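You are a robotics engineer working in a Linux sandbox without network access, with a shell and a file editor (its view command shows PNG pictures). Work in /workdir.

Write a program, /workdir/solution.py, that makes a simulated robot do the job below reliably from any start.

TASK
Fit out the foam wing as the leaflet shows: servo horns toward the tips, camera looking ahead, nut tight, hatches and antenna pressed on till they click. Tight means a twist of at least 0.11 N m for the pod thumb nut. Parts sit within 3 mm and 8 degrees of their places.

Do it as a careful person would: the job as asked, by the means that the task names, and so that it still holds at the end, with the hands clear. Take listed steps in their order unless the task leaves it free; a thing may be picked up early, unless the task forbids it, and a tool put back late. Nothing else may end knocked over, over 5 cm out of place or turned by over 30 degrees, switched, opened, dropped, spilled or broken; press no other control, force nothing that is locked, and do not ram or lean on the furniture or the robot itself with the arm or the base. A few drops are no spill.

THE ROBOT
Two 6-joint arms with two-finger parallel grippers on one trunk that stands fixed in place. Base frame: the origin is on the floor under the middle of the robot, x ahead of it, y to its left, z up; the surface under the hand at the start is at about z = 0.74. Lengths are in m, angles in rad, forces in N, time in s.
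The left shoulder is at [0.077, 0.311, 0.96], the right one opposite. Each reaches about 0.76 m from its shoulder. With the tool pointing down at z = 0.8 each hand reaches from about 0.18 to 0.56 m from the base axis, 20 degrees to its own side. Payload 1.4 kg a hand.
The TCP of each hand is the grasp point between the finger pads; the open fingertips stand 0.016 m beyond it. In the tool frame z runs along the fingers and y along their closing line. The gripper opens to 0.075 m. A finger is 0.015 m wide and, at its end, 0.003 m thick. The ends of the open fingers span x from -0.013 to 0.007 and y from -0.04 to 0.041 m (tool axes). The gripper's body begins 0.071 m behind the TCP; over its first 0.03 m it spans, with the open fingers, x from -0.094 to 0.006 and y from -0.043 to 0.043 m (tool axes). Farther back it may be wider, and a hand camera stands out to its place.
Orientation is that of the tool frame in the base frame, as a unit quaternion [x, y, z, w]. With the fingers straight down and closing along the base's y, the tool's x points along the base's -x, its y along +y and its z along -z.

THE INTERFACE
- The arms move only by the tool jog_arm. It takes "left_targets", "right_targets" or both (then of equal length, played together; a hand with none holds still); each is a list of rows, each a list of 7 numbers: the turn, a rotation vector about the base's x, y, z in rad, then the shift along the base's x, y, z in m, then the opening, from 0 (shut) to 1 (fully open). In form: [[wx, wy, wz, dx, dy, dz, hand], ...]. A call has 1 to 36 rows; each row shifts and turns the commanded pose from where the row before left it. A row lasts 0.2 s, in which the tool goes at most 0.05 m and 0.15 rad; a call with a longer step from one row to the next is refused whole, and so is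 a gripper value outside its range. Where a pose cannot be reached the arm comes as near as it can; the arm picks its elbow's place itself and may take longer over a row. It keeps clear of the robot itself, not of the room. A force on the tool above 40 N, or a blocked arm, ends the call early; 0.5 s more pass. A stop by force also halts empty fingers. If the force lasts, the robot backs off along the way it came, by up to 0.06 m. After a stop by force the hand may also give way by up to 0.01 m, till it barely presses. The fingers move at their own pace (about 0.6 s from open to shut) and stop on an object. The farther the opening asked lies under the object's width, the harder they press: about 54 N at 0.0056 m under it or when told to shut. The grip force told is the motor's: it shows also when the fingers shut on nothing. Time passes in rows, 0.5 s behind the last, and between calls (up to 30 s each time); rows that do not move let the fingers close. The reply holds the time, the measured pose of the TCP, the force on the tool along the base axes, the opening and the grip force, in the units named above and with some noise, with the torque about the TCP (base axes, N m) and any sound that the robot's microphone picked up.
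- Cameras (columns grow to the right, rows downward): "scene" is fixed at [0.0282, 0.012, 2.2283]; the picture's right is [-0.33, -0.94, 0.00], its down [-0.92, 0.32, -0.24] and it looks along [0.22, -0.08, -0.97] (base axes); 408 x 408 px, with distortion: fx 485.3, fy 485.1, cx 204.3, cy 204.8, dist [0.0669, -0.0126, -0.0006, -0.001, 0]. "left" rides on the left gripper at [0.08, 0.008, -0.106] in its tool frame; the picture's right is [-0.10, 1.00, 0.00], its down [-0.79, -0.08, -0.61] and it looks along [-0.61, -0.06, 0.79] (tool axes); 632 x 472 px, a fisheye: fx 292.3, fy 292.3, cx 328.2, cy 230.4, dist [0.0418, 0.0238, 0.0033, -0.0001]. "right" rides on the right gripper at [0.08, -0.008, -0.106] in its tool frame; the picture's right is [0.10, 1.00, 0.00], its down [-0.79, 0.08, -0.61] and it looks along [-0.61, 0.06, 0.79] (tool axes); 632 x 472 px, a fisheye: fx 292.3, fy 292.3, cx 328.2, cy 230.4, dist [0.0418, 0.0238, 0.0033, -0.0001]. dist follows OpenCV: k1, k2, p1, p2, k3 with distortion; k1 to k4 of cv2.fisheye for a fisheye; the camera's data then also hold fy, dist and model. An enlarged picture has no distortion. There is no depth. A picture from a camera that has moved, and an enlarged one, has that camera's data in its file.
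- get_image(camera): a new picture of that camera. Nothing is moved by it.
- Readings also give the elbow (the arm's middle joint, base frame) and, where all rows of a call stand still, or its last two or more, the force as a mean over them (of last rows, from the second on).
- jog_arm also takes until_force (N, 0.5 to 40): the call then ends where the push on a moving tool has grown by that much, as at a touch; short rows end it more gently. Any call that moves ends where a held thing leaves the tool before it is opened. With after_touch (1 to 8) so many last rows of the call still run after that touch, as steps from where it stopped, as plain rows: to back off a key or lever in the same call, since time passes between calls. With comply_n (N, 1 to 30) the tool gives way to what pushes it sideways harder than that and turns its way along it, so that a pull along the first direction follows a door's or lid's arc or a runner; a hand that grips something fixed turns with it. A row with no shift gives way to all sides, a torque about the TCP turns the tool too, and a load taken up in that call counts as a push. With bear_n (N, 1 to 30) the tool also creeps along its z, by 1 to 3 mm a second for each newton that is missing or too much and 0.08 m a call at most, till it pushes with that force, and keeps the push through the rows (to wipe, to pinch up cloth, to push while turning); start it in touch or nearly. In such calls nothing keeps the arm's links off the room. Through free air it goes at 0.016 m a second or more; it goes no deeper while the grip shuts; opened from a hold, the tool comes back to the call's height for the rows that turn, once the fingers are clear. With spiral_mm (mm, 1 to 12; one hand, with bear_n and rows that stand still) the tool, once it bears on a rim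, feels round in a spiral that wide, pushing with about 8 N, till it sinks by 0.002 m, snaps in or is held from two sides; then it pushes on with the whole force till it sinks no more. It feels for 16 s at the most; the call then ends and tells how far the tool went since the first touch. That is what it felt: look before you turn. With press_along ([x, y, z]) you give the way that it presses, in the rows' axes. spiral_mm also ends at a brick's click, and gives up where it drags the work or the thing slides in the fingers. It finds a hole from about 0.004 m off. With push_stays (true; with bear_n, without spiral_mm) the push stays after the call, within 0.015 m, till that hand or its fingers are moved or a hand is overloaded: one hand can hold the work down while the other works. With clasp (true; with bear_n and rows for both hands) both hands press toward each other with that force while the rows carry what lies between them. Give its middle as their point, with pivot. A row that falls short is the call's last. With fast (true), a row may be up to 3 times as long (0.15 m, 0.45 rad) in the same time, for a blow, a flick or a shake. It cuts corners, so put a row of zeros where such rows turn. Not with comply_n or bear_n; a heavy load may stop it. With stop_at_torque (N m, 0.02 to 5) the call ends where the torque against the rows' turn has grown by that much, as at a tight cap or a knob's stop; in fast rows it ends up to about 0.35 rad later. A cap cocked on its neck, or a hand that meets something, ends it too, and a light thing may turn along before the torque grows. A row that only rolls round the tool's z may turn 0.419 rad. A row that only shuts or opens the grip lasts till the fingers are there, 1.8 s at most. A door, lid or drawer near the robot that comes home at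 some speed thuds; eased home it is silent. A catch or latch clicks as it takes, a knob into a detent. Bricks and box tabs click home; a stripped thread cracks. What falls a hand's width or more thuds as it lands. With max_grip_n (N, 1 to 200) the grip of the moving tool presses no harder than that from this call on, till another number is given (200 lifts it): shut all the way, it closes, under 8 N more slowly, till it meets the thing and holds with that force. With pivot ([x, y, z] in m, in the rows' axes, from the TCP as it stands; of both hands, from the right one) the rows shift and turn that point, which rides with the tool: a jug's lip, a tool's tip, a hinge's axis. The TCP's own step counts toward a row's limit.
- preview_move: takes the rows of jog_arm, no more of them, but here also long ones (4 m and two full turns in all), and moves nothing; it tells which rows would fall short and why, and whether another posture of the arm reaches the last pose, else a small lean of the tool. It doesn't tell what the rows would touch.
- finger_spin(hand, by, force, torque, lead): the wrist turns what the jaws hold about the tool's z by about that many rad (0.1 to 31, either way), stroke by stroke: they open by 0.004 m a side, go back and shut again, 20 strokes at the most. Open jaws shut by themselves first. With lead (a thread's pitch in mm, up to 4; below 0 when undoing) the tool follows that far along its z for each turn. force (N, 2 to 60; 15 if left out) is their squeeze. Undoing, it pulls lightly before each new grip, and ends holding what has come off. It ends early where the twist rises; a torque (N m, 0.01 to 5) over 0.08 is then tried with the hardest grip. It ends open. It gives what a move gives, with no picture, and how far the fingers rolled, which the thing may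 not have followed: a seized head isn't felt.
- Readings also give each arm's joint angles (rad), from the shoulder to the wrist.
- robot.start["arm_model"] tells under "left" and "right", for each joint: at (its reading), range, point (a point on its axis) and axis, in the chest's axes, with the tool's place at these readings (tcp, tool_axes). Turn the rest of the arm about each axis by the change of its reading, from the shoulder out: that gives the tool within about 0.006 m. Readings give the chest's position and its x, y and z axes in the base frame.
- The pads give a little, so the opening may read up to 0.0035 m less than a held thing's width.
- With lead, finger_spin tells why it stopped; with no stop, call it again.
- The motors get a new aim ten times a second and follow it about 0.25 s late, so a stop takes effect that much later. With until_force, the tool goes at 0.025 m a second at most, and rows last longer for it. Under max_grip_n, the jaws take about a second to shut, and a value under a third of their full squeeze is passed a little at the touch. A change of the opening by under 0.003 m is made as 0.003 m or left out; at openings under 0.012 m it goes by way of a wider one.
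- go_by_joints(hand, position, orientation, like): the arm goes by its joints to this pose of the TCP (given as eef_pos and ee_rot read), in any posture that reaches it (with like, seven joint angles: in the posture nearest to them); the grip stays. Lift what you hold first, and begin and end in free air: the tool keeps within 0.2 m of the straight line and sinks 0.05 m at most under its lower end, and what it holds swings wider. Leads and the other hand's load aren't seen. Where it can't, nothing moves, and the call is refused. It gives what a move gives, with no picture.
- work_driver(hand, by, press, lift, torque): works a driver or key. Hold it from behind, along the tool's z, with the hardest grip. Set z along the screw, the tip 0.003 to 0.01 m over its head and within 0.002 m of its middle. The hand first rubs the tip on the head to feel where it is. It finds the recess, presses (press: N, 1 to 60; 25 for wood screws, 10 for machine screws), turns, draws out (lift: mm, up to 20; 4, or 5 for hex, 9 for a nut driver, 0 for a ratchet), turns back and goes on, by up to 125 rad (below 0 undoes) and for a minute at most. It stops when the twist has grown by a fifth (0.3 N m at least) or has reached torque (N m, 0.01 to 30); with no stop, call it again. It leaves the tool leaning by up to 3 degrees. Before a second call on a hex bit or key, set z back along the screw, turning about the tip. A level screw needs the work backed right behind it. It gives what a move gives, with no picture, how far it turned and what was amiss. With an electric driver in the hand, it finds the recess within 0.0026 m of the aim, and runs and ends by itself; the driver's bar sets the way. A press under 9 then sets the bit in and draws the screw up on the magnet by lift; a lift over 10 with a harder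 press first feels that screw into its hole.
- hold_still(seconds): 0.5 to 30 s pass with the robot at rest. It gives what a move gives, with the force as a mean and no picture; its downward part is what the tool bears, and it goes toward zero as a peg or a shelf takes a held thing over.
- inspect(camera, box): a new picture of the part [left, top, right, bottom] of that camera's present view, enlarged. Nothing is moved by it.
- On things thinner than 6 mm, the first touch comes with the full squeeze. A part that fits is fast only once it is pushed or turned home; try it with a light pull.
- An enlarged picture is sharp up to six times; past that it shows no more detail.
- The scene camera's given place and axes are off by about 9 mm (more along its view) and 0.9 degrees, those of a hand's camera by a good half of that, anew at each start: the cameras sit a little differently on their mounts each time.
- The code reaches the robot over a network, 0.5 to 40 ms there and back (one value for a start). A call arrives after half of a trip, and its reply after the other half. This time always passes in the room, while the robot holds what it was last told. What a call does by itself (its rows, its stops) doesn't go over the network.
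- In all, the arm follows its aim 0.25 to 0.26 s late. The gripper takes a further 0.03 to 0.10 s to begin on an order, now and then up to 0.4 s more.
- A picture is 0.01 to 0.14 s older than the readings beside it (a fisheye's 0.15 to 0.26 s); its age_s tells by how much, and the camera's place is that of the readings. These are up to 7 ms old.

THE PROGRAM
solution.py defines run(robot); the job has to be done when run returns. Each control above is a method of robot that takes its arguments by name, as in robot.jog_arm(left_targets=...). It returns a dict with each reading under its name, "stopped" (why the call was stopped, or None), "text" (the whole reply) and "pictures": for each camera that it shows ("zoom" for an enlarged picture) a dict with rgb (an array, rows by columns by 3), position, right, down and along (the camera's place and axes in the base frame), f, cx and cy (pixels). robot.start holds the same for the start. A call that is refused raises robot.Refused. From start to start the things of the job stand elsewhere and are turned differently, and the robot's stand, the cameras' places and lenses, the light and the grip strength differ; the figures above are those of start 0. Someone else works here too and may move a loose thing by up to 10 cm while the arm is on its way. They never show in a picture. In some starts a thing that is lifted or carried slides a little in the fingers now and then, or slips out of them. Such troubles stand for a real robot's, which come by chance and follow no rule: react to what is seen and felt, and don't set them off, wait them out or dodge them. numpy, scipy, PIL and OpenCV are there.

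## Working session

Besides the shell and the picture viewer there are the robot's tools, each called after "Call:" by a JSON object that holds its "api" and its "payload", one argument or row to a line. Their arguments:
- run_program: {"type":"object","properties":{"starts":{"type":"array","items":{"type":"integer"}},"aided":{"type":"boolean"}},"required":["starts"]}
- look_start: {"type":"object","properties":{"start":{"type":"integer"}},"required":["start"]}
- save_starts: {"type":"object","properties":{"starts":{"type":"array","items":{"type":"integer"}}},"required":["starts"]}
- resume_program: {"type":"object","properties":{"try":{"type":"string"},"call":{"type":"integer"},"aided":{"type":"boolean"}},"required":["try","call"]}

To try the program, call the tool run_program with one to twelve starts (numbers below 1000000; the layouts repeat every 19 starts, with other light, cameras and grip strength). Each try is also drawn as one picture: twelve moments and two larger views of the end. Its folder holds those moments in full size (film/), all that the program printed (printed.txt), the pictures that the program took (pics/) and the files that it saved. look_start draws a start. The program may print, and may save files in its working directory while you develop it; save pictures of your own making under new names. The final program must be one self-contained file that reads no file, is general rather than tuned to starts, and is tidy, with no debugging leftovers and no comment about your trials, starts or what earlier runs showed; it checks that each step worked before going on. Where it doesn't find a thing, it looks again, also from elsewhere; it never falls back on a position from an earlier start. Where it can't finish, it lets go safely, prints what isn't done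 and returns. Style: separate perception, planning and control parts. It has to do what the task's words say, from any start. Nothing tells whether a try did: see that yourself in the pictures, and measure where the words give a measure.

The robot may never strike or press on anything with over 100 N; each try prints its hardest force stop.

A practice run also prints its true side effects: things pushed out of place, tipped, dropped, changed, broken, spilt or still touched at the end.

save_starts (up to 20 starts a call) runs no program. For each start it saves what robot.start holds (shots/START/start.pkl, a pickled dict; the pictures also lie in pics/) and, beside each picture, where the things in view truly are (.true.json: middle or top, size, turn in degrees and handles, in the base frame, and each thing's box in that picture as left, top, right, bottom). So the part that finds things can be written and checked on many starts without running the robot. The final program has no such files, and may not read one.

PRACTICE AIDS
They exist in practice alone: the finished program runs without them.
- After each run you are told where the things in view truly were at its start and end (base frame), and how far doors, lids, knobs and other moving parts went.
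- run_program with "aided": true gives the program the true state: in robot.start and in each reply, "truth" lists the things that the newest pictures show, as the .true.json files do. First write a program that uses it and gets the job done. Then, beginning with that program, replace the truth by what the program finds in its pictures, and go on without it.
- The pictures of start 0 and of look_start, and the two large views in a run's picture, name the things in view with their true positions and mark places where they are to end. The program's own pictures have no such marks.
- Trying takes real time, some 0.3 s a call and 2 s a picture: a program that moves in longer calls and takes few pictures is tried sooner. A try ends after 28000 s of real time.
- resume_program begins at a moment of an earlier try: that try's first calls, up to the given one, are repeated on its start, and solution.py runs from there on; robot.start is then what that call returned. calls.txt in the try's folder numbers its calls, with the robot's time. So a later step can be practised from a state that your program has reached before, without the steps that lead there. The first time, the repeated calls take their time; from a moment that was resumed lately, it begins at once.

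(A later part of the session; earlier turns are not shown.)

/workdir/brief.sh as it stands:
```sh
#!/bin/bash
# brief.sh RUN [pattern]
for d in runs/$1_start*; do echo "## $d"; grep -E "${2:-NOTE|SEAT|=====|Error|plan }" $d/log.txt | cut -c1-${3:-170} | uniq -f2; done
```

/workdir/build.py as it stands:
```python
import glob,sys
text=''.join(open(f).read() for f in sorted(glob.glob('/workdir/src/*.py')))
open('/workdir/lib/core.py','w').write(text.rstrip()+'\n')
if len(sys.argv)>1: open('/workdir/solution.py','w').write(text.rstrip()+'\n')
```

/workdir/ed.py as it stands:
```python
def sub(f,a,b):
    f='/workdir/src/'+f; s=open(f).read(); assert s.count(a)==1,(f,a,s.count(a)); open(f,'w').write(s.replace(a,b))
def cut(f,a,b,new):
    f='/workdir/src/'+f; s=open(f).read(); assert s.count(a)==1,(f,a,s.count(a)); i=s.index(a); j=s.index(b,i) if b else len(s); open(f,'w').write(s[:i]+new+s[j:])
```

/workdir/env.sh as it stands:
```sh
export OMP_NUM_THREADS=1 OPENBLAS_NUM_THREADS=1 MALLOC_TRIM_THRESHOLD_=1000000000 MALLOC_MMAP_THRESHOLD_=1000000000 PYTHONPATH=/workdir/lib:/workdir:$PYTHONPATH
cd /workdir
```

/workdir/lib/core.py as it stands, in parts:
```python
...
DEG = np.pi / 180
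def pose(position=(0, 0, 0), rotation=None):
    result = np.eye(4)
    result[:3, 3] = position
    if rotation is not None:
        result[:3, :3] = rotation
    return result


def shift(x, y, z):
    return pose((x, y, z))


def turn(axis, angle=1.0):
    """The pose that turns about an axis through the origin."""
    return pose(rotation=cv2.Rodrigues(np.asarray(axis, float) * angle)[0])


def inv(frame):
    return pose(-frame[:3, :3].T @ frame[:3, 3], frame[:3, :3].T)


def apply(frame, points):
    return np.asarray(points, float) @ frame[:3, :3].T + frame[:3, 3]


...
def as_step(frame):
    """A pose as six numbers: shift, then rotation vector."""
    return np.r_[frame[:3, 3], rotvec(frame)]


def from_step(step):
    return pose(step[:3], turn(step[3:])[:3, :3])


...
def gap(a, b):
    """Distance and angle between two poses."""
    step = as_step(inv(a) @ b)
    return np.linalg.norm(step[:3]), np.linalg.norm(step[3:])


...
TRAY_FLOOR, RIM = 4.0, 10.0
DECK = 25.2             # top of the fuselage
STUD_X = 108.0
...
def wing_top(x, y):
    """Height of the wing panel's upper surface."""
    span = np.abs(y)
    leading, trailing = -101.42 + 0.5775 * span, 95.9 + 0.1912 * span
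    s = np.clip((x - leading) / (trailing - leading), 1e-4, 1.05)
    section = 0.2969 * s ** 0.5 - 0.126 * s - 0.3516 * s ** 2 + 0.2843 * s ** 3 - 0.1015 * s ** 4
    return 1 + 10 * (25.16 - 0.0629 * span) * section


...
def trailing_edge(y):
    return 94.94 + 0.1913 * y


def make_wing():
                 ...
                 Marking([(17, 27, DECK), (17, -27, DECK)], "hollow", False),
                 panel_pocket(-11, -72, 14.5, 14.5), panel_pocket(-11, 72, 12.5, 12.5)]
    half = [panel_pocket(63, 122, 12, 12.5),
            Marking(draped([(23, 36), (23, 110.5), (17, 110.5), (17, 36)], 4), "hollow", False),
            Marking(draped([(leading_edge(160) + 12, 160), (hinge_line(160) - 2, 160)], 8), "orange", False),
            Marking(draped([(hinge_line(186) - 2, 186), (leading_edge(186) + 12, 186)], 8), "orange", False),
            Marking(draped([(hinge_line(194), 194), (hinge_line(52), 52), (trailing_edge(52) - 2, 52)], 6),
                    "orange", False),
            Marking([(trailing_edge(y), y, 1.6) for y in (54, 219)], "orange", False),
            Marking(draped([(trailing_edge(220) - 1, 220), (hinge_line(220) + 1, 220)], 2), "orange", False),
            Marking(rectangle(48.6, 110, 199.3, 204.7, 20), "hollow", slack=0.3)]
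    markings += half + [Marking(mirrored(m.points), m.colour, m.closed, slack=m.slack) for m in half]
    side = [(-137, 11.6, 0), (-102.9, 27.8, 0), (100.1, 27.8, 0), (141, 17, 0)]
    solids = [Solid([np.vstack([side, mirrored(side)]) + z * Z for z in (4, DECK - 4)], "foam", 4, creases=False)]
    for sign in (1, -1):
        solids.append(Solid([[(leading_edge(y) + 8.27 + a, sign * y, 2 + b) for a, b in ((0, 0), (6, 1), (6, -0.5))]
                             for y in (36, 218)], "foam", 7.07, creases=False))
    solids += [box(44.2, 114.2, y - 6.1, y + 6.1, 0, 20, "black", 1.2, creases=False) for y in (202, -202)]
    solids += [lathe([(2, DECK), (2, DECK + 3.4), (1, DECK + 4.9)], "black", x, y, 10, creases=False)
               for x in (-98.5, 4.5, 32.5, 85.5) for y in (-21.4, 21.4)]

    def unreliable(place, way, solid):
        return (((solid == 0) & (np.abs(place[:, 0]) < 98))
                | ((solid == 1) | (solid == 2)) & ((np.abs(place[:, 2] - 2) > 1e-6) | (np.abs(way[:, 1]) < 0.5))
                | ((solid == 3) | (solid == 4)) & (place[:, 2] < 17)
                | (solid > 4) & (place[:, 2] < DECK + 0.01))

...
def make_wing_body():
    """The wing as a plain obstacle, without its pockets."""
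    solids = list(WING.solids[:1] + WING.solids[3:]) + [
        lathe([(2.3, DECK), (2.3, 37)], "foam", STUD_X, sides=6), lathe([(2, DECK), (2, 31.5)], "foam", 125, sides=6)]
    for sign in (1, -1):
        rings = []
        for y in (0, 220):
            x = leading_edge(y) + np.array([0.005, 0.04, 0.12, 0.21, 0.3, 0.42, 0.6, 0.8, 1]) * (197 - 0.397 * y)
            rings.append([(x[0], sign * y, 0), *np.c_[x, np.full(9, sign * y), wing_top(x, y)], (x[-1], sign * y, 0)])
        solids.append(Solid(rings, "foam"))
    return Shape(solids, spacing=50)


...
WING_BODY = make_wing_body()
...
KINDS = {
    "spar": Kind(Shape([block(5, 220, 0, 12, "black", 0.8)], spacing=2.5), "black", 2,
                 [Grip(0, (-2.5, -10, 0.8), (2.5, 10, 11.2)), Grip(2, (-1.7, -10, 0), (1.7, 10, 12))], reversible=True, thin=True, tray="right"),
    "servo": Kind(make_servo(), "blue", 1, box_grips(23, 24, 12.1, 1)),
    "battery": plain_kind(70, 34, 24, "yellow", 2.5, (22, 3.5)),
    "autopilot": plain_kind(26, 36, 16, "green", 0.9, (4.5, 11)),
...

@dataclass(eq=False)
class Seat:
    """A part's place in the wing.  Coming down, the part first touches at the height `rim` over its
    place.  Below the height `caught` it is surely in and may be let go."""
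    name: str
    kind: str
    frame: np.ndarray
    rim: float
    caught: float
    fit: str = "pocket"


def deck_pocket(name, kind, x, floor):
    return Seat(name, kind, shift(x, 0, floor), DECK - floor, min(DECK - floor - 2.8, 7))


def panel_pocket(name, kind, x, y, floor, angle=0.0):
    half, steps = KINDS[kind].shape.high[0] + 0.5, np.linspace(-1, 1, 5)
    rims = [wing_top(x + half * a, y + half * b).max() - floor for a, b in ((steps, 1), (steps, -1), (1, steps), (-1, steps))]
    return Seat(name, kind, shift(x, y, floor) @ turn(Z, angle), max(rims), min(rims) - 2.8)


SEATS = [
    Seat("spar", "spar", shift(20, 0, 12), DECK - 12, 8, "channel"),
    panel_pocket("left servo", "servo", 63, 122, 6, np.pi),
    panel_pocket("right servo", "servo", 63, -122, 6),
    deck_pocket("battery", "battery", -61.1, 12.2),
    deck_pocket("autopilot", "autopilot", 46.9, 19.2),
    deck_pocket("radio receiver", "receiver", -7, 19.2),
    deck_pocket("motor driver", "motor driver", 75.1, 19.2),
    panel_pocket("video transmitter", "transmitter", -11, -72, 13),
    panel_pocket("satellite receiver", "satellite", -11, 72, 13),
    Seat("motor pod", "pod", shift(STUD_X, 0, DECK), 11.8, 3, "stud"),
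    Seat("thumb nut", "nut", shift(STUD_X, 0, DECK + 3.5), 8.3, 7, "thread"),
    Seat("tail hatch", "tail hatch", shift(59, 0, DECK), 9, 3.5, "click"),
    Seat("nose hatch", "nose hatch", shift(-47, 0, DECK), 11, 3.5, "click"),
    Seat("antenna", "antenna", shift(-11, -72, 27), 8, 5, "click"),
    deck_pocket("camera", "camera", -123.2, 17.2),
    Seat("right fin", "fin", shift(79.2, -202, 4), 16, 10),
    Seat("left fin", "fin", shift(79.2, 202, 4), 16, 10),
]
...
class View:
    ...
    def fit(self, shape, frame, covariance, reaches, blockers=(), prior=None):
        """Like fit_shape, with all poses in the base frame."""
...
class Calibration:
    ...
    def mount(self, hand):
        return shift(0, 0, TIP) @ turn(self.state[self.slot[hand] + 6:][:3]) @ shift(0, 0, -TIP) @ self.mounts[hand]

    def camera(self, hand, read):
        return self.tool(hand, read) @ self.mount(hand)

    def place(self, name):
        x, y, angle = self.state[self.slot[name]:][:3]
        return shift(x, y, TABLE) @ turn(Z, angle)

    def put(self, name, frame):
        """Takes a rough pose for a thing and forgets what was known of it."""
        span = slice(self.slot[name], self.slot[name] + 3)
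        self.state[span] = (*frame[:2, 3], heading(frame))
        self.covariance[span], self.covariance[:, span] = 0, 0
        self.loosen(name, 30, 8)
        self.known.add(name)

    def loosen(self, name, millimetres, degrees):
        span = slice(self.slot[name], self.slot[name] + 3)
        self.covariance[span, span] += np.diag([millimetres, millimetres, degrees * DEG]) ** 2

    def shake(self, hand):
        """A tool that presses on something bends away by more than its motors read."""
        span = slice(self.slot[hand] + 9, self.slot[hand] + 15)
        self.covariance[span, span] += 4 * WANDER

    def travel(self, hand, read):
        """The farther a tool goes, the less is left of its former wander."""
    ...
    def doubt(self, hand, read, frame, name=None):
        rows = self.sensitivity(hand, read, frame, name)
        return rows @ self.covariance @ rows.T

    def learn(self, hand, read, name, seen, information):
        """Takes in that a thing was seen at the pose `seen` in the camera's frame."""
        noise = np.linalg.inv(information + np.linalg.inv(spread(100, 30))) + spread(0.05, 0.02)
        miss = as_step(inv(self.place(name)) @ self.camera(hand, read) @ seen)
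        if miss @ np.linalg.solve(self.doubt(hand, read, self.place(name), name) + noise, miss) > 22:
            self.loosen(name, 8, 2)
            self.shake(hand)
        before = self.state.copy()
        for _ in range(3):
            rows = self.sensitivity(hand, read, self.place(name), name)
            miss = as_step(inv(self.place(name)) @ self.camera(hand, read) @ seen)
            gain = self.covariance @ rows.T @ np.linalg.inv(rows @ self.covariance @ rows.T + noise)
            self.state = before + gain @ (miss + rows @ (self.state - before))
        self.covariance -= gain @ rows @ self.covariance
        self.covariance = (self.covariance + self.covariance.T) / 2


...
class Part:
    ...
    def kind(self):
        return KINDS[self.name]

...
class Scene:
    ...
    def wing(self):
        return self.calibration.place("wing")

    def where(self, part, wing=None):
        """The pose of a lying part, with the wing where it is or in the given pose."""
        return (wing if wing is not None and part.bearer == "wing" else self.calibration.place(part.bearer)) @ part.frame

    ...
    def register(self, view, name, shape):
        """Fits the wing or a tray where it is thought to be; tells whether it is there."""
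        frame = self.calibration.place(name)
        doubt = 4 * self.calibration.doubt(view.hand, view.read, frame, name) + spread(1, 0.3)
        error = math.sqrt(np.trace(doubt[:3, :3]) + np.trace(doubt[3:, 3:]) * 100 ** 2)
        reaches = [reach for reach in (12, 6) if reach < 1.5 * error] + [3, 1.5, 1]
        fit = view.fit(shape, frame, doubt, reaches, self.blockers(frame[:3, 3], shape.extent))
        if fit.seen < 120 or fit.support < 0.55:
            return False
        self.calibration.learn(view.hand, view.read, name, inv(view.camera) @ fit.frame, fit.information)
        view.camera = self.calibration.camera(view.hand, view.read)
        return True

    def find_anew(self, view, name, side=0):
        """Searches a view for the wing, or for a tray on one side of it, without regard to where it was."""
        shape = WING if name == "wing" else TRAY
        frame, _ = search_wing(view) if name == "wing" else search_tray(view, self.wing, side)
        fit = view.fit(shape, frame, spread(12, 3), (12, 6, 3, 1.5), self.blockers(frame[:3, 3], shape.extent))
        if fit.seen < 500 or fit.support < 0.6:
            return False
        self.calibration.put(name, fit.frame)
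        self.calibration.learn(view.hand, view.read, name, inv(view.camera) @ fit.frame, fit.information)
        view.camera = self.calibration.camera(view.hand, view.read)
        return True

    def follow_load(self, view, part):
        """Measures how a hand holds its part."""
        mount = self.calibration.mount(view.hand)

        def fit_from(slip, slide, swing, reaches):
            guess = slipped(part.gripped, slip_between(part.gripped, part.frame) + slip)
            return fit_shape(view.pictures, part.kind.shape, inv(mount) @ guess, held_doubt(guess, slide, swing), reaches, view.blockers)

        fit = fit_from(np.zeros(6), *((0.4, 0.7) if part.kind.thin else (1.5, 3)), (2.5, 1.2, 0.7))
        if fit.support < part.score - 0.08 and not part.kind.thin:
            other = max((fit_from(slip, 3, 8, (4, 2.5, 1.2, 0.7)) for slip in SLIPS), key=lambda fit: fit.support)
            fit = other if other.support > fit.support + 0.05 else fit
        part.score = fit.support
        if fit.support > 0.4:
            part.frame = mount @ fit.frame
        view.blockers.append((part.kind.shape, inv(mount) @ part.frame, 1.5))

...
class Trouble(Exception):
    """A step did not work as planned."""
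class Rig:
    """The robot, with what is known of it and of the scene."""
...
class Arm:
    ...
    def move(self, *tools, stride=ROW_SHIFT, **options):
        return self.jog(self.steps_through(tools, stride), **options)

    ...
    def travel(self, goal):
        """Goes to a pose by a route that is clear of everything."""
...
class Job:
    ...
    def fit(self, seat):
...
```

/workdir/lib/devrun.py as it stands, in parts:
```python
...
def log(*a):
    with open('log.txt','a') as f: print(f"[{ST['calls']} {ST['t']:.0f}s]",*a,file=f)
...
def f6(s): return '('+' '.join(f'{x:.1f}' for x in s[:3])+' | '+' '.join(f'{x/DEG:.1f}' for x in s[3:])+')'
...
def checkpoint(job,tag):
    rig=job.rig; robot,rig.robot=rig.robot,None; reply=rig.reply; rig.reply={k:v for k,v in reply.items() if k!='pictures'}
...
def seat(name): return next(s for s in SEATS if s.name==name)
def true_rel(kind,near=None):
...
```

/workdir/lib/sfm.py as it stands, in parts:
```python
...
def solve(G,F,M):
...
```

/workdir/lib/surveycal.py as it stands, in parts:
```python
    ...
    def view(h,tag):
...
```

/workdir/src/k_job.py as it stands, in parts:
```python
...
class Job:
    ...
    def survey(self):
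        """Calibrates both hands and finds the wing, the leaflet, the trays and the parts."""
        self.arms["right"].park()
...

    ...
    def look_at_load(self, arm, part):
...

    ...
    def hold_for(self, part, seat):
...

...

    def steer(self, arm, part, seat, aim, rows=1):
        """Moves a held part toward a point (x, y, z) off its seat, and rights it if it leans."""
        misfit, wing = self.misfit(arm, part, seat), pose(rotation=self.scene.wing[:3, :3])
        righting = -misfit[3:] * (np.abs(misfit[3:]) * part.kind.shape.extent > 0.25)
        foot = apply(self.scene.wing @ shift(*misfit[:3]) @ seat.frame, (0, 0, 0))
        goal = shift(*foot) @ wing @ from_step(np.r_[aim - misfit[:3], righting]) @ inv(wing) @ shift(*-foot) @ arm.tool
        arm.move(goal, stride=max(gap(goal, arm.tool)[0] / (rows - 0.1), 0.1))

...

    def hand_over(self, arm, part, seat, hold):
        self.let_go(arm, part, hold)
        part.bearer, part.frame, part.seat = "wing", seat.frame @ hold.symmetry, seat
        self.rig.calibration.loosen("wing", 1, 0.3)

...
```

View /workdir/v/a.png

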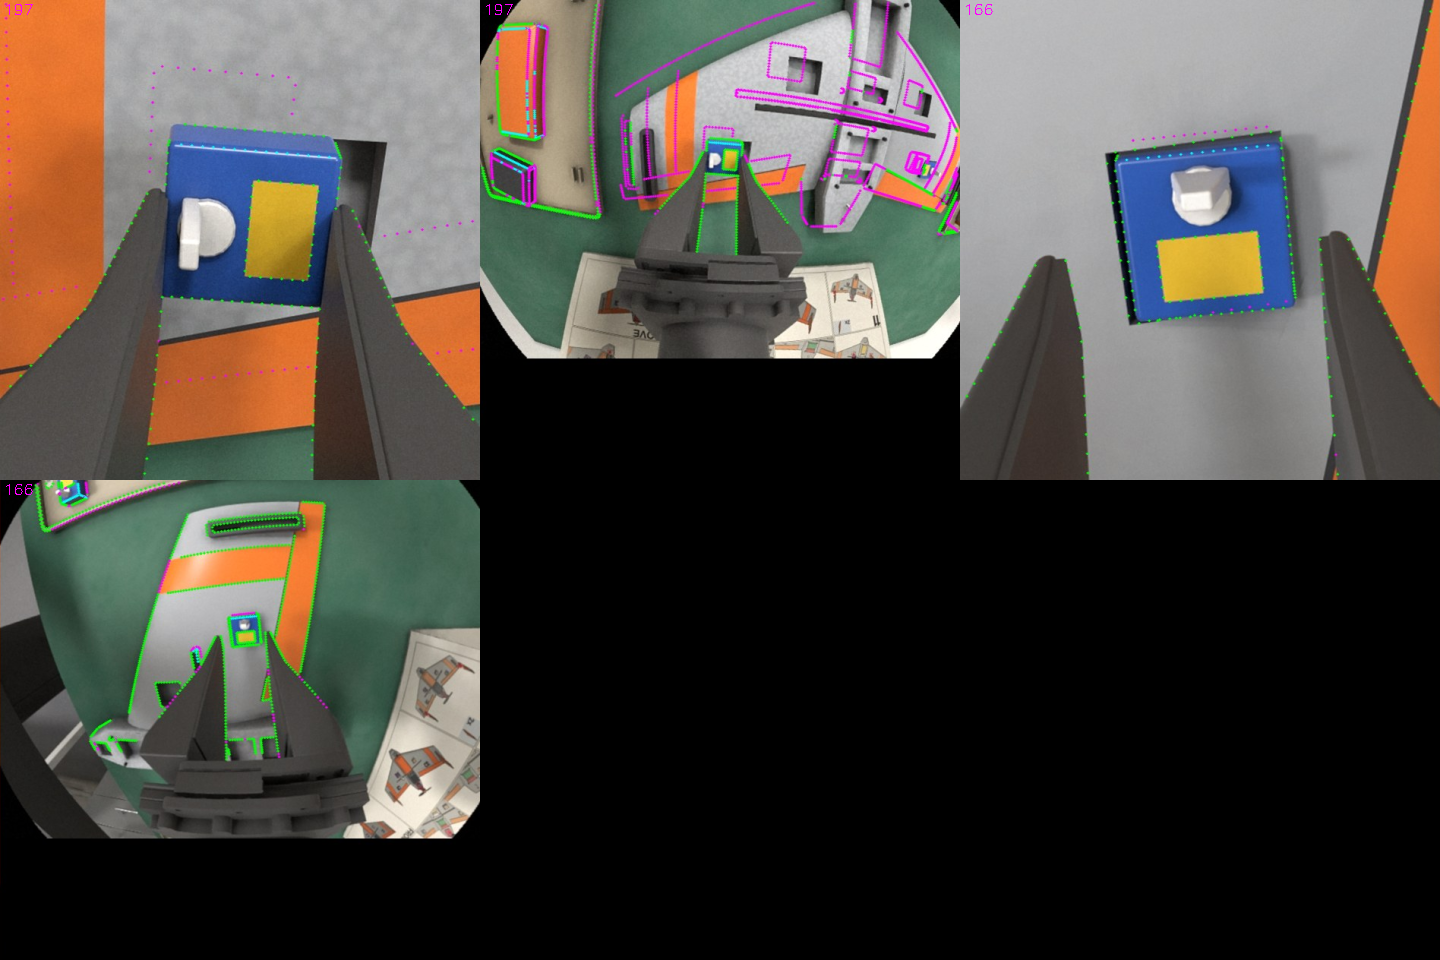

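```bash
cd /workdir; source env.sh; python3 - <<'E'
from ed import *
c='c_catalogue.py'
sub(c,'DECK = 25.2 ','DECK = 27.0 ')
sub(c,'return 1 + 10 * (25.16','return 2.8 + 10 * (25.16')
sub(c,'(trailing_edge(y), y, 1.6)','(trailing_edge(y), y, 3.4)')
sub(c,'199.3, 204.7, 20)','199.3, 204.7, 21.8)')
sub(c,'sign * y, 2 + b)','sign * y, 3.8 + b)')
sub(c,'y + 6.1, 0, 20, "black"','y + 6.1, 0, 21.8, "black"')
sub(c,'np.abs(place[:, 2] - 2) > 1e-6','np.abs(place[:, 2] - 3.8) > 1e-6')
sub(c,'(place[:, 2] < 17)','(place[:, 2] < 19)')
sub(c,'(2, 31.5)]','(2, 33.3)]')
cut(c,'@dataclass(eq=False)\nclass Seat:',None,'''@dataclass(eq=False)
class Seat:
    """A part's place in the wing.  Coming down, the part first touches at the height `rim` over its
    place; it may be let go anywhere below the height `caught`.  It is put in with one corner first:
    the one toward `corner`, which is lowered by leaning it by the angles `dip` along x and y."""
    name: str
    kind: str
    frame: np.ndarray
    rim: float
    caught: float
    fit: str = "pocket"
    corner: tuple = (0, 0)
    dip: tuple = (0, 0)


CORNER_DEPTH = 2.6      # how deep a part's lowest corner goes into a pocket before the rest of it


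def deck_pocket(name, kind, x, floor, corner):
    dip = CORNER_DEPTH / (2 * KINDS[kind].shape.solids[0].high[:2] - 2)
    return Seat(name, kind, shift(x, 0, floor), DECK - floor, min(DECK - floor - 0.5, 9), "pocket", corner, dip)


def panel_pocket(name, kind, x, y, floor, angle=0.0):
    half = KINDS[kind].shape.high[:2]
    rims = np.array([[wing_top(*(x, y) + side * half * way) for side in (1, -1)] for way in np.eye(2)]) - floor
    rise = rims[:, 0] - rims[:, 1]
    dip = np.maximum(CORNER_DEPTH - np.abs(rise), 0) / (2 * half - 2)
    return Seat(name, kind, shift(x, y, floor) @ turn(Z, angle), rims.mean(), rims.min() - 0.5, "pocket", np.sign(rise), dip)


SEATS = [
    Seat("spar", "spar", shift(20, 0, 10), DECK - 10, 13.5, "slot", (1, 1), (0, 3 * DEG)),
    panel_pocket("left servo", "servo", 63, 122, 6, np.pi),
    panel_pocket("right servo", "servo", 63, -122, 6),
    deck_pocket("battery", "battery", -61.1, 12, (-1, 1)),
    deck_pocket("autopilot", "autopilot", 46.9, 19, (-1, -1)),
    deck_pocket("radio receiver", "receiver", -7, 19, (1, 1)),
    deck_pocket("motor driver", "motor driver", 75.1, 19, (1, -1)),
    panel_pocket("video transmitter", "transmitter", -11, -72, 13),
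    panel_pocket("satellite receiver", "satellite", -11, 72, 13),
    Seat("motor pod", "pod", shift(STUD_X, 0, DECK), 10, 3, "stud"),
    Seat("thumb nut", "nut", shift(STUD_X, 0, DECK + 3.5), 6.5, 7, "thread"),
    Seat("tail hatch", "tail hatch", shift(59, 0, DECK), 9, 3.5, "click"),
    Seat("nose hatch", "nose hatch", shift(-47, 0, DECK), 11, 3.5, "click"),
    Seat("antenna", "antenna", shift(-11, -72, 27), 8, 5, "click"),
    deck_pocket("camera", "camera", -123.2, 19, (1, 1)),
    Seat("right fin", "fin", shift(79.2, -202, 6), 15.8, 11, "slot", (1, 1), (3 * DEG, 0)),
    Seat("left fin", "fin", shift(79.2, 202, 6), 15.8, 11, "slot", (1, -1), (3 * DEG, 0)),
]
''')
# registration
sub('g_scene.py','''        self.calibration.put(name, fit.frame)
''','''        if name not in self.calibration.known:
            self.calibration.put(name, fit.frame)
''')
sub('g_scene.py','''        view.camera = self.calibration.camera(view.hand, view.read)
        return True

    def follow_load''','''        view.camera = self.calibration.camera(view.hand, view.read)
        self.wing_seen |= name == "wing"
        return True

    def follow_load''')
sub('f_calibration.py','''        if miss @ np.linalg.solve(self.doubt(hand, read, self.place(name), name) + noise, miss) > 22:
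            self.loosen(name, 8, 2)
            self.shake(hand)
''','''        for millimetres, degrees in ((5, 1.5), (15, 5), (60, 20)):
            if miss @ np.linalg.solve(self.doubt(hand, read, self.place(name), name) + noise, miss) > 22:
                self.loosen(name, millimetres, degrees)
                self.shake(hand)
''')
sub('g_scene.py','''        mount = self.calibration.mount(view.hand)

''','''        mount = self.calibration.mount(view.hand)
        blockers = view.blockers + [(WING_BODY, inv(view.camera) @ self.wing, -1)]

''')
sub('g_scene.py','slide, swing), reaches, view.blockers)','slide, swing), reaches, blockers)')
E
python3 build.py; python3 - <<'E'
from core import *
for s in SEATS: print(s.name,round(s.rim,1),round(s.caught,1),s.corner,np.round(np.array(s.dip)/DEG,1))
print(KINDS['camera'].shape.solids[0].high,KINDS['battery'].shape.solids[0].high, KINDS['servo'].shape.high)
E
```

```text
spar 17.0 13.5 (1, 1) [0. 3.]
left servo 9.4 6.9 [-1.  1.] [0.  6.1]
right servo 9.4 6.9 [-1. -1.] [0.  6.1]
battery 15.0 9 (-1, 1) [2.2 4.7]
autopilot 8.0 7.5 (-1, -1) [6.2 4.4]
radio receiver 8.0 7.5 (1, 1) [12.4  5.7]
motor driver 8.0 7.5 (1, -1) [11.5  4.4]
video transmitter 10.1 8.8 [1. 1.] [4.7 1.5]
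satellite receiver 10.2 9.0 [ 1. -1.] [5.9 2.5]
motor pod 10 3 (0, 0) [0. 0.]
thumb nut 6.5 7 (0, 0) [0. 0.]
tail hatch 9 3.5 (0, 0) [0. 0.]
nose hatch 11 3.5 (0, 0) [0. 0.]
antenna 8 5 (0, 0) [0. 0.]
camera 8.0 7.5 (1, 1) [9.3 8.3]
right fin 15.8 11 (1, 1) [3. 0.]
left fin 15.8 11 (1, -1) [3. 0.]
[ 9.  10.   8.2] [35. 17. 24.] [11.5 12.  25. ]
```

```bash
cd /workdir; source env.sh; python3 - <<'E'
from ed import *
cut('k_job.py','    def steer(','    def hand_over(','''    def steer(self, arm, part, seat, aim, lean=(0, 0, 0), rows=2):
        """Moves a held part toward a point (x, y, z) off its seat, leaning by a rotation vector."""
        misfit, wing = self.misfit(arm, part, seat), pose(rotation=self.scene.wing[:3, :3])
        righting = (lean - misfit[3:]) * (np.abs(lean - misfit[3:]) * part.kind.shape.extent > 0.25)
        foot = apply(self.scene.wing @ shift(*misfit[:3]) @ seat.frame, (0, 0, 0))
        goal = shift(*foot) @ wing @ from_step(np.r_[aim - misfit[:3], righting]) @ inv(wing) @ shift(*-foot) @ arm.tool
        arm.move(goal, stride=max(gap(goal, arm.tool)[0] / (rows - 0.1), 0.1))
        return self.misfit(arm, part, seat)

    def corner_first(self, arm, part, seat, corner, depth, lead=2.0, touch=0.5, past=3.0, sink=3.0):
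        """Lowers a held part with one corner into its seat, pushes that corner home and rights the part."""
        lean = np.r_[-corner[1] * seat.dip[1], corner[0] * seat.dip[0], 0]
        lead = corner * np.where(np.array(seat.dip) * (seat.fit == "slot") > 0, 2 * lead, lead)
        self.steer(arm, part, seat, np.r_[-lead, seat.rim + 9], lean, 4)
        self.look_at_load(arm, part)
        self.steer(arm, part, seat, np.r_[-lead, seat.rim + 3], lean, 3)
        self.steer(arm, part, seat, np.r_[-lead, seat.rim - touch], lean)
        at = self.steer(arm, part, seat, np.r_[corner * past, seat.rim - sink], lean, 4)
        at = self.steer(arm, part, seat, np.r_[at[:2], depth - 1], rows=4)
        if at[2] > depth + 1:
            at = self.steer(arm, part, seat, np.r_[at[:2] - corner, depth - 1])
        self.rig.calibration.loosen("wing", 1.5, 0.4)
        return at[2]

    def insert(self, part, seat):
        """Brings a held part into its seat until it is caught there, and lets it go."""
        arm, scene = self.arms[part.bearer], self.scene
        hold = self.hold_for(part, seat)
        arm.travel(shift(0, 0, seat.rim + 25 - hold.short) @ hold.tool)
        view = self.look_at_load(arm, part)
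        if not (scene.wing_seen or scene.find_anew(view, "wing")):
            raise Trouble("the wing is not where it was")
        for attempt in range(4):
            hold = self.hold_for(part, seat)
            corner = np.array(seat.corner) * (1, (-1) ** attempt)
            if self.corner_first(arm, part, seat, corner, max(hold.short - 3, 0)) < seat.caught - 1.5:
                self.hand_over(arm, part, seat, hold)
                return
            arm.rise(20)
        raise Trouble(f"the {part.name} does not go in")

''')
E
python3 build.py
cat > solution.py <<'E'
import sys, os
sys.path[:0]=['/workdir/lib','/workdir']
os.environ['OMP_NUM_THREADS']=os.environ['OPENBLAS_NUM_THREADS']='1'
from devrun import *
PLAN={0:[3,4,2],1:[5,7,0],4:[8,4,5],9:[6,0,8],7:[2,6,7]}
SETS=[dict(touch=0.5,past=3,sink=3),dict(touch=-0.7,past=2,sink=1.5),dict(touch=1.5,past=4,sink=3),dict(touch=-0.7,past=3.5,sink=3)]
rng=np.random.default_rng(1)
def insert(self,part,seat):
    arm,scene=self.arms[part.bearer],self.scene
    hold=self.hold_for(part,seat)
    arm.travel(shift(0,0,seat.rim+25-hold.short)@hold.tool)
    view=self.look_at_load(arm,part)
    if not scene.wing_seen: scene.find_anew(view,'wing')
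    for attempt in range(9):
        hold=self.hold_for(part,seat); corner=np.array(seat.corner)*(1,(-1)**(attempt//4)); w0=scene.wing
        z=self.corner_first(arm,part,seat,corner,max(hold.short-3,0),**SETS[attempt%4])
        self.look_at_load(arm,part)
        log('TRIAL',seat.name,'set',attempt%4,'z %.1f -> %.1f want %.1f caught %.1f'%(z,self.misfit(arm,part,seat)[2],max(hold.short-3,0),seat.caught),'wing moved',f6(as_step(inv(w0)@scene.wing))[:10],true_rel(part.name,seat.frame[:3,3]))
        if attempt<8: arm.rise(22)
    self.hand_over(arm,part,seat,hold)
Job.insert=insert
@guarded
def run(robot):
    job=Job(Rig(robot)); job.survey()
    for i in PLAN[int(os.getcwd().split('start')[1])]: job.fit(SEATS[i])
    checkpoint(job,'end')
E
```

```text
(no output)
```

Call:
{"api": "run_program", "payload": {
  "starts": [0,1,4,7,9],
  "aided": true
}}

```text
start 0: the program ran to its end; ended at 1127 s after 526 calls; force stops 0; side effects: none; picture: runs/019_start0/film.png
truly, at the start (base frame, m): foam wing middle [0.391, -0.112, 0.758], turned -89.0 degrees; carbon spar middle [0.407, -0.394, 0.75], turned -2.0 degrees; wing battery middle [0.314, 0.284, 0.756], turned -93.0 degrees; radio receiver middle [0.283, 0.213, 0.751], turned 99.0 degrees; autopilot module middle [0.394, 0.28, 0.752], turned -93.0 degrees; motor driver middle [0.335, 0.223, 0.751], turned -93.0 degrees; wing camera middle [0.449, 0.215, 0.757], turned -93.0 degrees; satellite receiver middle [0.391, 0.218, 0.752], turned -93.0 degrees; video transmitter middle [0.452, 0.277, 0.755], turned -93.0 degrees; servo middle [0.293, 0.171, 0.756], turned -93.0 degrees; servo middle [0.349, 0.168, 0.756], turned -93.0 degrees; wing fin middle [0.424, 0.167, 0.783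], turned -93.0 degrees; wing fin middle [0.505, 0.162, 0.783], turned -93.0 degrees; motor pod middle [0.505, 0.244, 0.759], turned -93.0 degrees; nose hatch middle [0.335, -0.452, 0.753], turned -92.0 degrees; tail hatch middle [0.462, -0.457, 0.752], turned -92.0 degrees
truly, at the end (base frame, m): foam wing middle [0.351, -0.102, 0.758], turned -96.0 degrees; carbon spar middle [0.407, -0.394, 0.75], turned -2.0 degrees; wing battery middle [0.288, -0.096, 0.764], turned -96.0 degrees; radio receiver middle [0.283, 0.213, 0.751], turned 99.0 degrees; autopilot module middle [0.275, 0.002, 0.753], turned -23.0 degrees; motor driver middle [0.335, 0.223, 0.751], turned -93.0 degrees; wing camera middle [0.449, 0.215, 0.757], turned -93.0 degrees; satellite receiver middle [0.391, 0.218, 0.752], turned -93.0 degrees; video transmitter middle [0.452, 0.277, 0.755], turned -93.0 degrees; servo middle [0.399, -0.232, 0.762], turned -95.0 degrees; servo middle [0.349, 0.168, 0.756], turned -93.0 degrees; wing fin middle [0.424, 0.167, 0.783], turned -93.0 degrees; wing fin middle [0.505, 0.162, 0.783], turned -93.0 degrees; motor pod middle [0.505, 0.244, 0.759], turned -93.0 degrees; nose hatch middle [0.335, -0.452, 0.753], turned -92.0 degrees; tail hatch middle [0.462, -0.457, 0.752], turned -92.0 degrees

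start 1: the program ran to its end; ended at 411 s after 310 calls; force stops 0; side effects: none; picture: runs/019_start1/film.png
truly, at the start (base frame, m): foam wing middle [0.381, -0.07, 0.758], turned -89.0 degrees; carbon spar middle [0.389, -0.355, 0.75], turned -3.0 degrees; wing battery middle [0.304, 0.315, 0.756], turned -88.0 degrees; radio receiver middle [0.287, 0.255, 0.751], turned -88.0 degrees; autopilot module middle [0.384, 0.319, 0.752], turned -88.0 degrees; motor driver middle [0.331, 0.256, 0.751], turned -88.0 degrees; wing camera middle [0.431, 0.266, 0.757], turned -174.0 degrees; satellite receiver middle [0.387, 0.257, 0.752], turned -88.0 degrees; video transmitter middle [0.442, 0.321, 0.755], turned -88.0 degrees; servo middle [0.293, 0.201, 0.756], turned -88.0 degrees; servo middle [0.349, 0.203, 0.756], turned -88.0 degrees; wing fin middle [0.424, 0.208, 0.783], turned -88.0 degrees; wing fin middle [0.506, 0.212, 0.783], turned -88.0 degrees; motor pod middle [0.498, 0.293, 0.759], turned -88.0 degrees; nose hatch middle [0.38, -0.42, 0.753], turned 83.0 degrees; tail hatch middle [0.489, -0.462, 0.752], turned -18.0 degrees
truly, at the end (base frame, m): foam wing middle [0.408, -0.061, 0.758], turned -89.0 degrees; carbon spar middle [0.426, -0.06, 0.756], turned 91.0 degrees; wing battery middle [0.304, 0.315, 0.756], turned -88.0 degrees; radio receiver middle [0.283, -0.006, 0.747], turned 43.0 degrees; autopilot module middle [0.384, 0.319, 0.752], turned -88.0 degrees; motor driver middle [0.331, 0.256, 0.751], turned -88.0 degrees; wing camera middle [0.431, 0.266, 0.757], turned -174.0 degrees; satellite receiver middle [0.387, 0.257, 0.752], turned -88.0 degrees; video transmitter middle [0.397, -0.133, 0.764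], turned -89.0 degrees; servo middle [0.293, 0.201, 0.756], turned -88.0 degrees; servo middle [0.349, 0.203, 0.756], turned -88.0 degrees; wing fin middle [0.424, 0.208, 0.783], turned -88.0 degrees; wing fin middle [0.506, 0.212, 0.783], turned -88.0 degrees; motor pod middle [0.498, 0.293, 0.759], turned -88.0 degrees; nose hatch middle [0.38, -0.42, 0.753], turned 83.0 degrees; tail hatch middle [0.489, -0.462, 0.752], turned -18.0 degrees
/workdir/lib/devrun.py:64: RuntimeWarning: invalid value encountered in arccos
  def tl(h): return '%s tilt %.0f head %.0f open %.0f short %.1f'%(h.hand,np.arccos(-h.tool[2,2])/DEG,heading(h.tool@inv(DOWNWARD))/DEG,h.opening,h.short)

start 4: the program ran to its end; ended at 467 s after 334 calls; force stops 0; side effects: wing receiver is still touched; picture: runs/019_start4/film.png
truly, at the start (base frame, m): foam wing middle [0.413, -0.072, 0.758], turned -88.0 degrees; carbon spar middle [0.417, -0.386, 0.75], turned -3.0 degrees; wing battery middle [0.306, 0.32, 0.756], turned -90.0 degrees; radio receiver middle [0.287, 0.274, 0.751], turned -71.0 degrees; autopilot module middle [0.329, 0.265, 0.752], turned -76.0 degrees; motor driver middle [0.214, 0.228, 0.747], turned 89.0 degrees; wing camera middle [0.444, 0.258, 0.757], turned -90.0 degrees; satellite receiver middle [0.386, 0.258, 0.752], turned -90.0 degrees; video transmitter middle [0.444, 0.32, 0.755], turned -90.0 degrees; servo middle [0.279, 0.198, 0.756], turned -179.0 degrees; servo middle [0.346, 0.206, 0.756], turned -90.0 degrees; wing fin middle [0.421, 0.208, 0.783], turned -90.0 degrees; wing fin middle [0.503, 0.208, 0.783], turned -90.0 degrees; motor pod middle [0.498, 0.29, 0.759], turned -90.0 degrees; nose hatch middle [0.328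, -0.469, 0.753], turned 157.0 degrees; tail hatch middle [0.458, -0.45, 0.752], turned 76.0 degrees
truly, at the end (base frame, m): foam wing middle [0.401, -0.063, 0.758], turned -94.0 degrees; carbon spar middle [0.417, -0.386, 0.75], turned -3.0 degrees; wing battery middle [0.306, 0.32, 0.756], turned -90.0 degrees; radio receiver middle [0.397, -0.077, 0.808], turned -94.0 degrees; autopilot module middle [0.445, -0.066, 0.767], turned -94.0 degrees; motor driver middle [0.214, 0.228, 0.747], turned 89.0 degrees; wing camera middle [0.444, 0.258, 0.757], turned -90.0 degrees; satellite receiver middle [0.393, 0.01, 0.762], turned 85.0 degrees; video transmitter middle [0.444, 0.32, 0.755], turned -90.0 degrees; servo middle [0.279, 0.198, 0.756], turned -179.0 degrees; wing fin middle [0.503, 0.208, 0.783], turned -90.0 degrees; motor pod middle [0.498, 0.29, 0.759], turned -90.0 degrees; nose hatch middle [0.328, -0.469, 0.753], turned 157.0 degrees; tail hatch middle [0.458, -0.45, 0.752], turned 76.0 degrees; pod thumb nut middle [0.416, -0.513, 0.75], turned 162.0 degrees; flying wing leaflet middle [0.704, -0.1, 0.873], turned -90.0 degrees
/workdir/lib/devrun.py:64: RuntimeWarning: invalid value encountered in arccos
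  def tl(h): return '%s tilt %.0f head %.0f open %.0f short %.1f'%(h.hand,np.arccos(-h.tool[2,2])/DEG,heading(h.tool@inv(DOWNWARD))/DEG,h.opening,h.short)

start 7: the program ran to its end; ended at 558 s after 412 calls; force stops 0; side effects: none; picture: runs/019_start7/film.png
truly, at the start (base frame, m): foam wing middle [0.344, -0.067, 0.758], turned -89.0 degrees; carbon spar middle [0.379, -0.374, 0.75], turned 8.0 degrees; wing battery middle [0.256, 0.32, 0.756], turned -90.0 degrees; radio receiver middle [0.236, 0.243, 0.751], turned -150.0 degrees; autopilot module middle [0.346, 0.32, 0.752], turned -21.0 degrees; motor driver middle [0.274, 0.372, 0.747], turned -174.0 degrees; wing camera middle [0.189, 0.265, 0.753], turned 94.0 degrees; satellite receiver middle [0.336, 0.258, 0.752], turned -90.0 degrees; video transmitter middle [0.394, 0.32, 0.755], turned -90.0 degrees; servo middle [0.24, 0.206, 0.756], turned -90.0 degrees; servo middle [0.296, 0.206, 0.756], turned -90.0 degrees; wing fin middle [0.371, 0.208, 0.783], turned -90.0 degrees; wing fin middle [0.453, 0.208, 0.783], turned -90.0 degrees; motor pod middle [0.448, 0.29, 0.759], turned -90.0 degrees; nose hatch middle [0.318, -0.443, 0.753], turned -82.0 degrees; tail hatch middle [0.486, -0.414, 0.752], turned 81.0 degrees
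truly, at the end (base frame, m): foam wing middle [0.331, -0.045, 0.758], turned -94.0 degrees; carbon spar middle [0.379, -0.374, 0.75], turned 8.0 degrees; wing battery middle [0.256, 0.32, 0.756], turned -90.0 degrees; radio receiver middle [0.236, 0.243, 0.751], turned -150.0 degrees; motor driver middle [0.403, -0.051, 0.766], turned -94.0 degrees; wing camera middle [0.188, 0.265, 0.753], turned 94.0 degrees; video transmitter middle [0.313, -0.116, 0.764], turned -94.0 degrees; servo middle [0.453, -0.158, 0.752], turned -32.0 degrees; servo middle [0.382, -0.171, 0.758], turned -95.0 degrees; wing fin middle [0.371, 0.208, 0.783], turned -90.0 degrees; wing fin middle [0.453, 0.208, 0.783], turned -90.0 degrees; nose hatch middle [0.318, -0.443, 0.753], turned -82.0 degrees; tail hatch middle [0.486, -0.414, 0.752], turned 81.0 degrees; pod thumb nut middle [0.398, -0.51, 0.75], turned 102.0 degrees; stubby antenna middle [0.425, -0.324, 0.748], turned -97.0 degrees; hatch tray middle [0.381, -0.442, 0.746], turned -82.0 degrees

start 9: the program ran to its end; ended at 504 s after 429 calls; force stops 0; side effects: none; picture: runs/019_start9/film.png
truly, at the start (base frame, m): foam wing middle [0.404, -0.122, 0.758], turned -89.0 degrees; carbon spar middle [0.383, -0.405, 0.75], turned 8.0 degrees; wing battery middle [0.306, 0.276, 0.756], turned -92.0 degrees; radio receiver middle [0.285, 0.217, 0.751], turned -92.0 degrees; autopilot module middle [0.386, 0.274, 0.752], turned -92.0 degrees; motor driver middle [0.329, 0.216, 0.751], turned -92.0 degrees; wing camera middle [0.442, 0.211, 0.757], turned -92.0 degrees; satellite receiver middle [0.385, 0.212, 0.752], turned -92.0 degrees; video transmitter middle [0.444, 0.273, 0.755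], turned -92.0 degrees; servo middle [0.287, 0.163, 0.756], turned -92.0 degrees; servo middle [0.343, 0.161, 0.756], turned -92.0 degrees; wing fin middle [0.418, 0.161, 0.783], turned -92.0 degrees; wing fin middle [0.5, 0.159, 0.783], turned -92.0 degrees; motor pod middle [0.497, 0.241, 0.759], turned -92.0 degrees; nose hatch middle [0.322, -0.474, 0.753], turned -82.0 degrees; tail hatch middle [0.499, -0.48, 0.752], turned 175.0 degrees
truly, at the end (base frame, m): foam wing middle [0.42, -0.118, 0.758], turned -90.0 degrees; carbon spar middle [0.438, -0.117, 0.756], turned 90.0 degrees; wing battery middle [0.306, 0.276, 0.756], turned -92.0 degrees; radio receiver middle [0.285, 0.217, 0.751], turned -92.0 degrees; autopilot module middle [0.386, 0.274, 0.752], turned -92.0 degrees; motor driver middle [0.493, -0.117, 0.766], turned -90.0 degrees; wing camera middle [0.442, 0.211, 0.757], turned -92.0 degrees; satellite receiver middle [0.408, -0.046, 0.762], turned 0.0 degrees; video transmitter middle [0.444, 0.273, 0.755], turned -92.0 degrees; servo middle [0.287, 0.163, 0.756], turned -92.0 degrees; servo middle [0.343, 0.161, 0.756], turned -92.0 degrees; wing fin middle [0.418, 0.161, 0.783], turned -92.0 degrees; wing fin middle [0.5, 0.159, 0.783], turned -92.0 degrees; motor pod middle [0.497, 0.241, 0.759], turned -92.0 degrees; nose hatch middle [0.322, -0.474, 0.753], turned -82.0 degrees; tail hatch middle [0.499, -0.48, 0.752], turned 175.0 degrees
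/workdir/lib/devrun.py:64: RuntimeWarning: invalid value encountered in arccos
  def tl(h): return '%s tilt %.0f head %.0f open %.0f short %.1f'%(h.hand,np.arccos(-h.tool[2,2])/DEG,heading(h.tool@inv(DOWNWARD))/DEG,h.opening,h.short)
```

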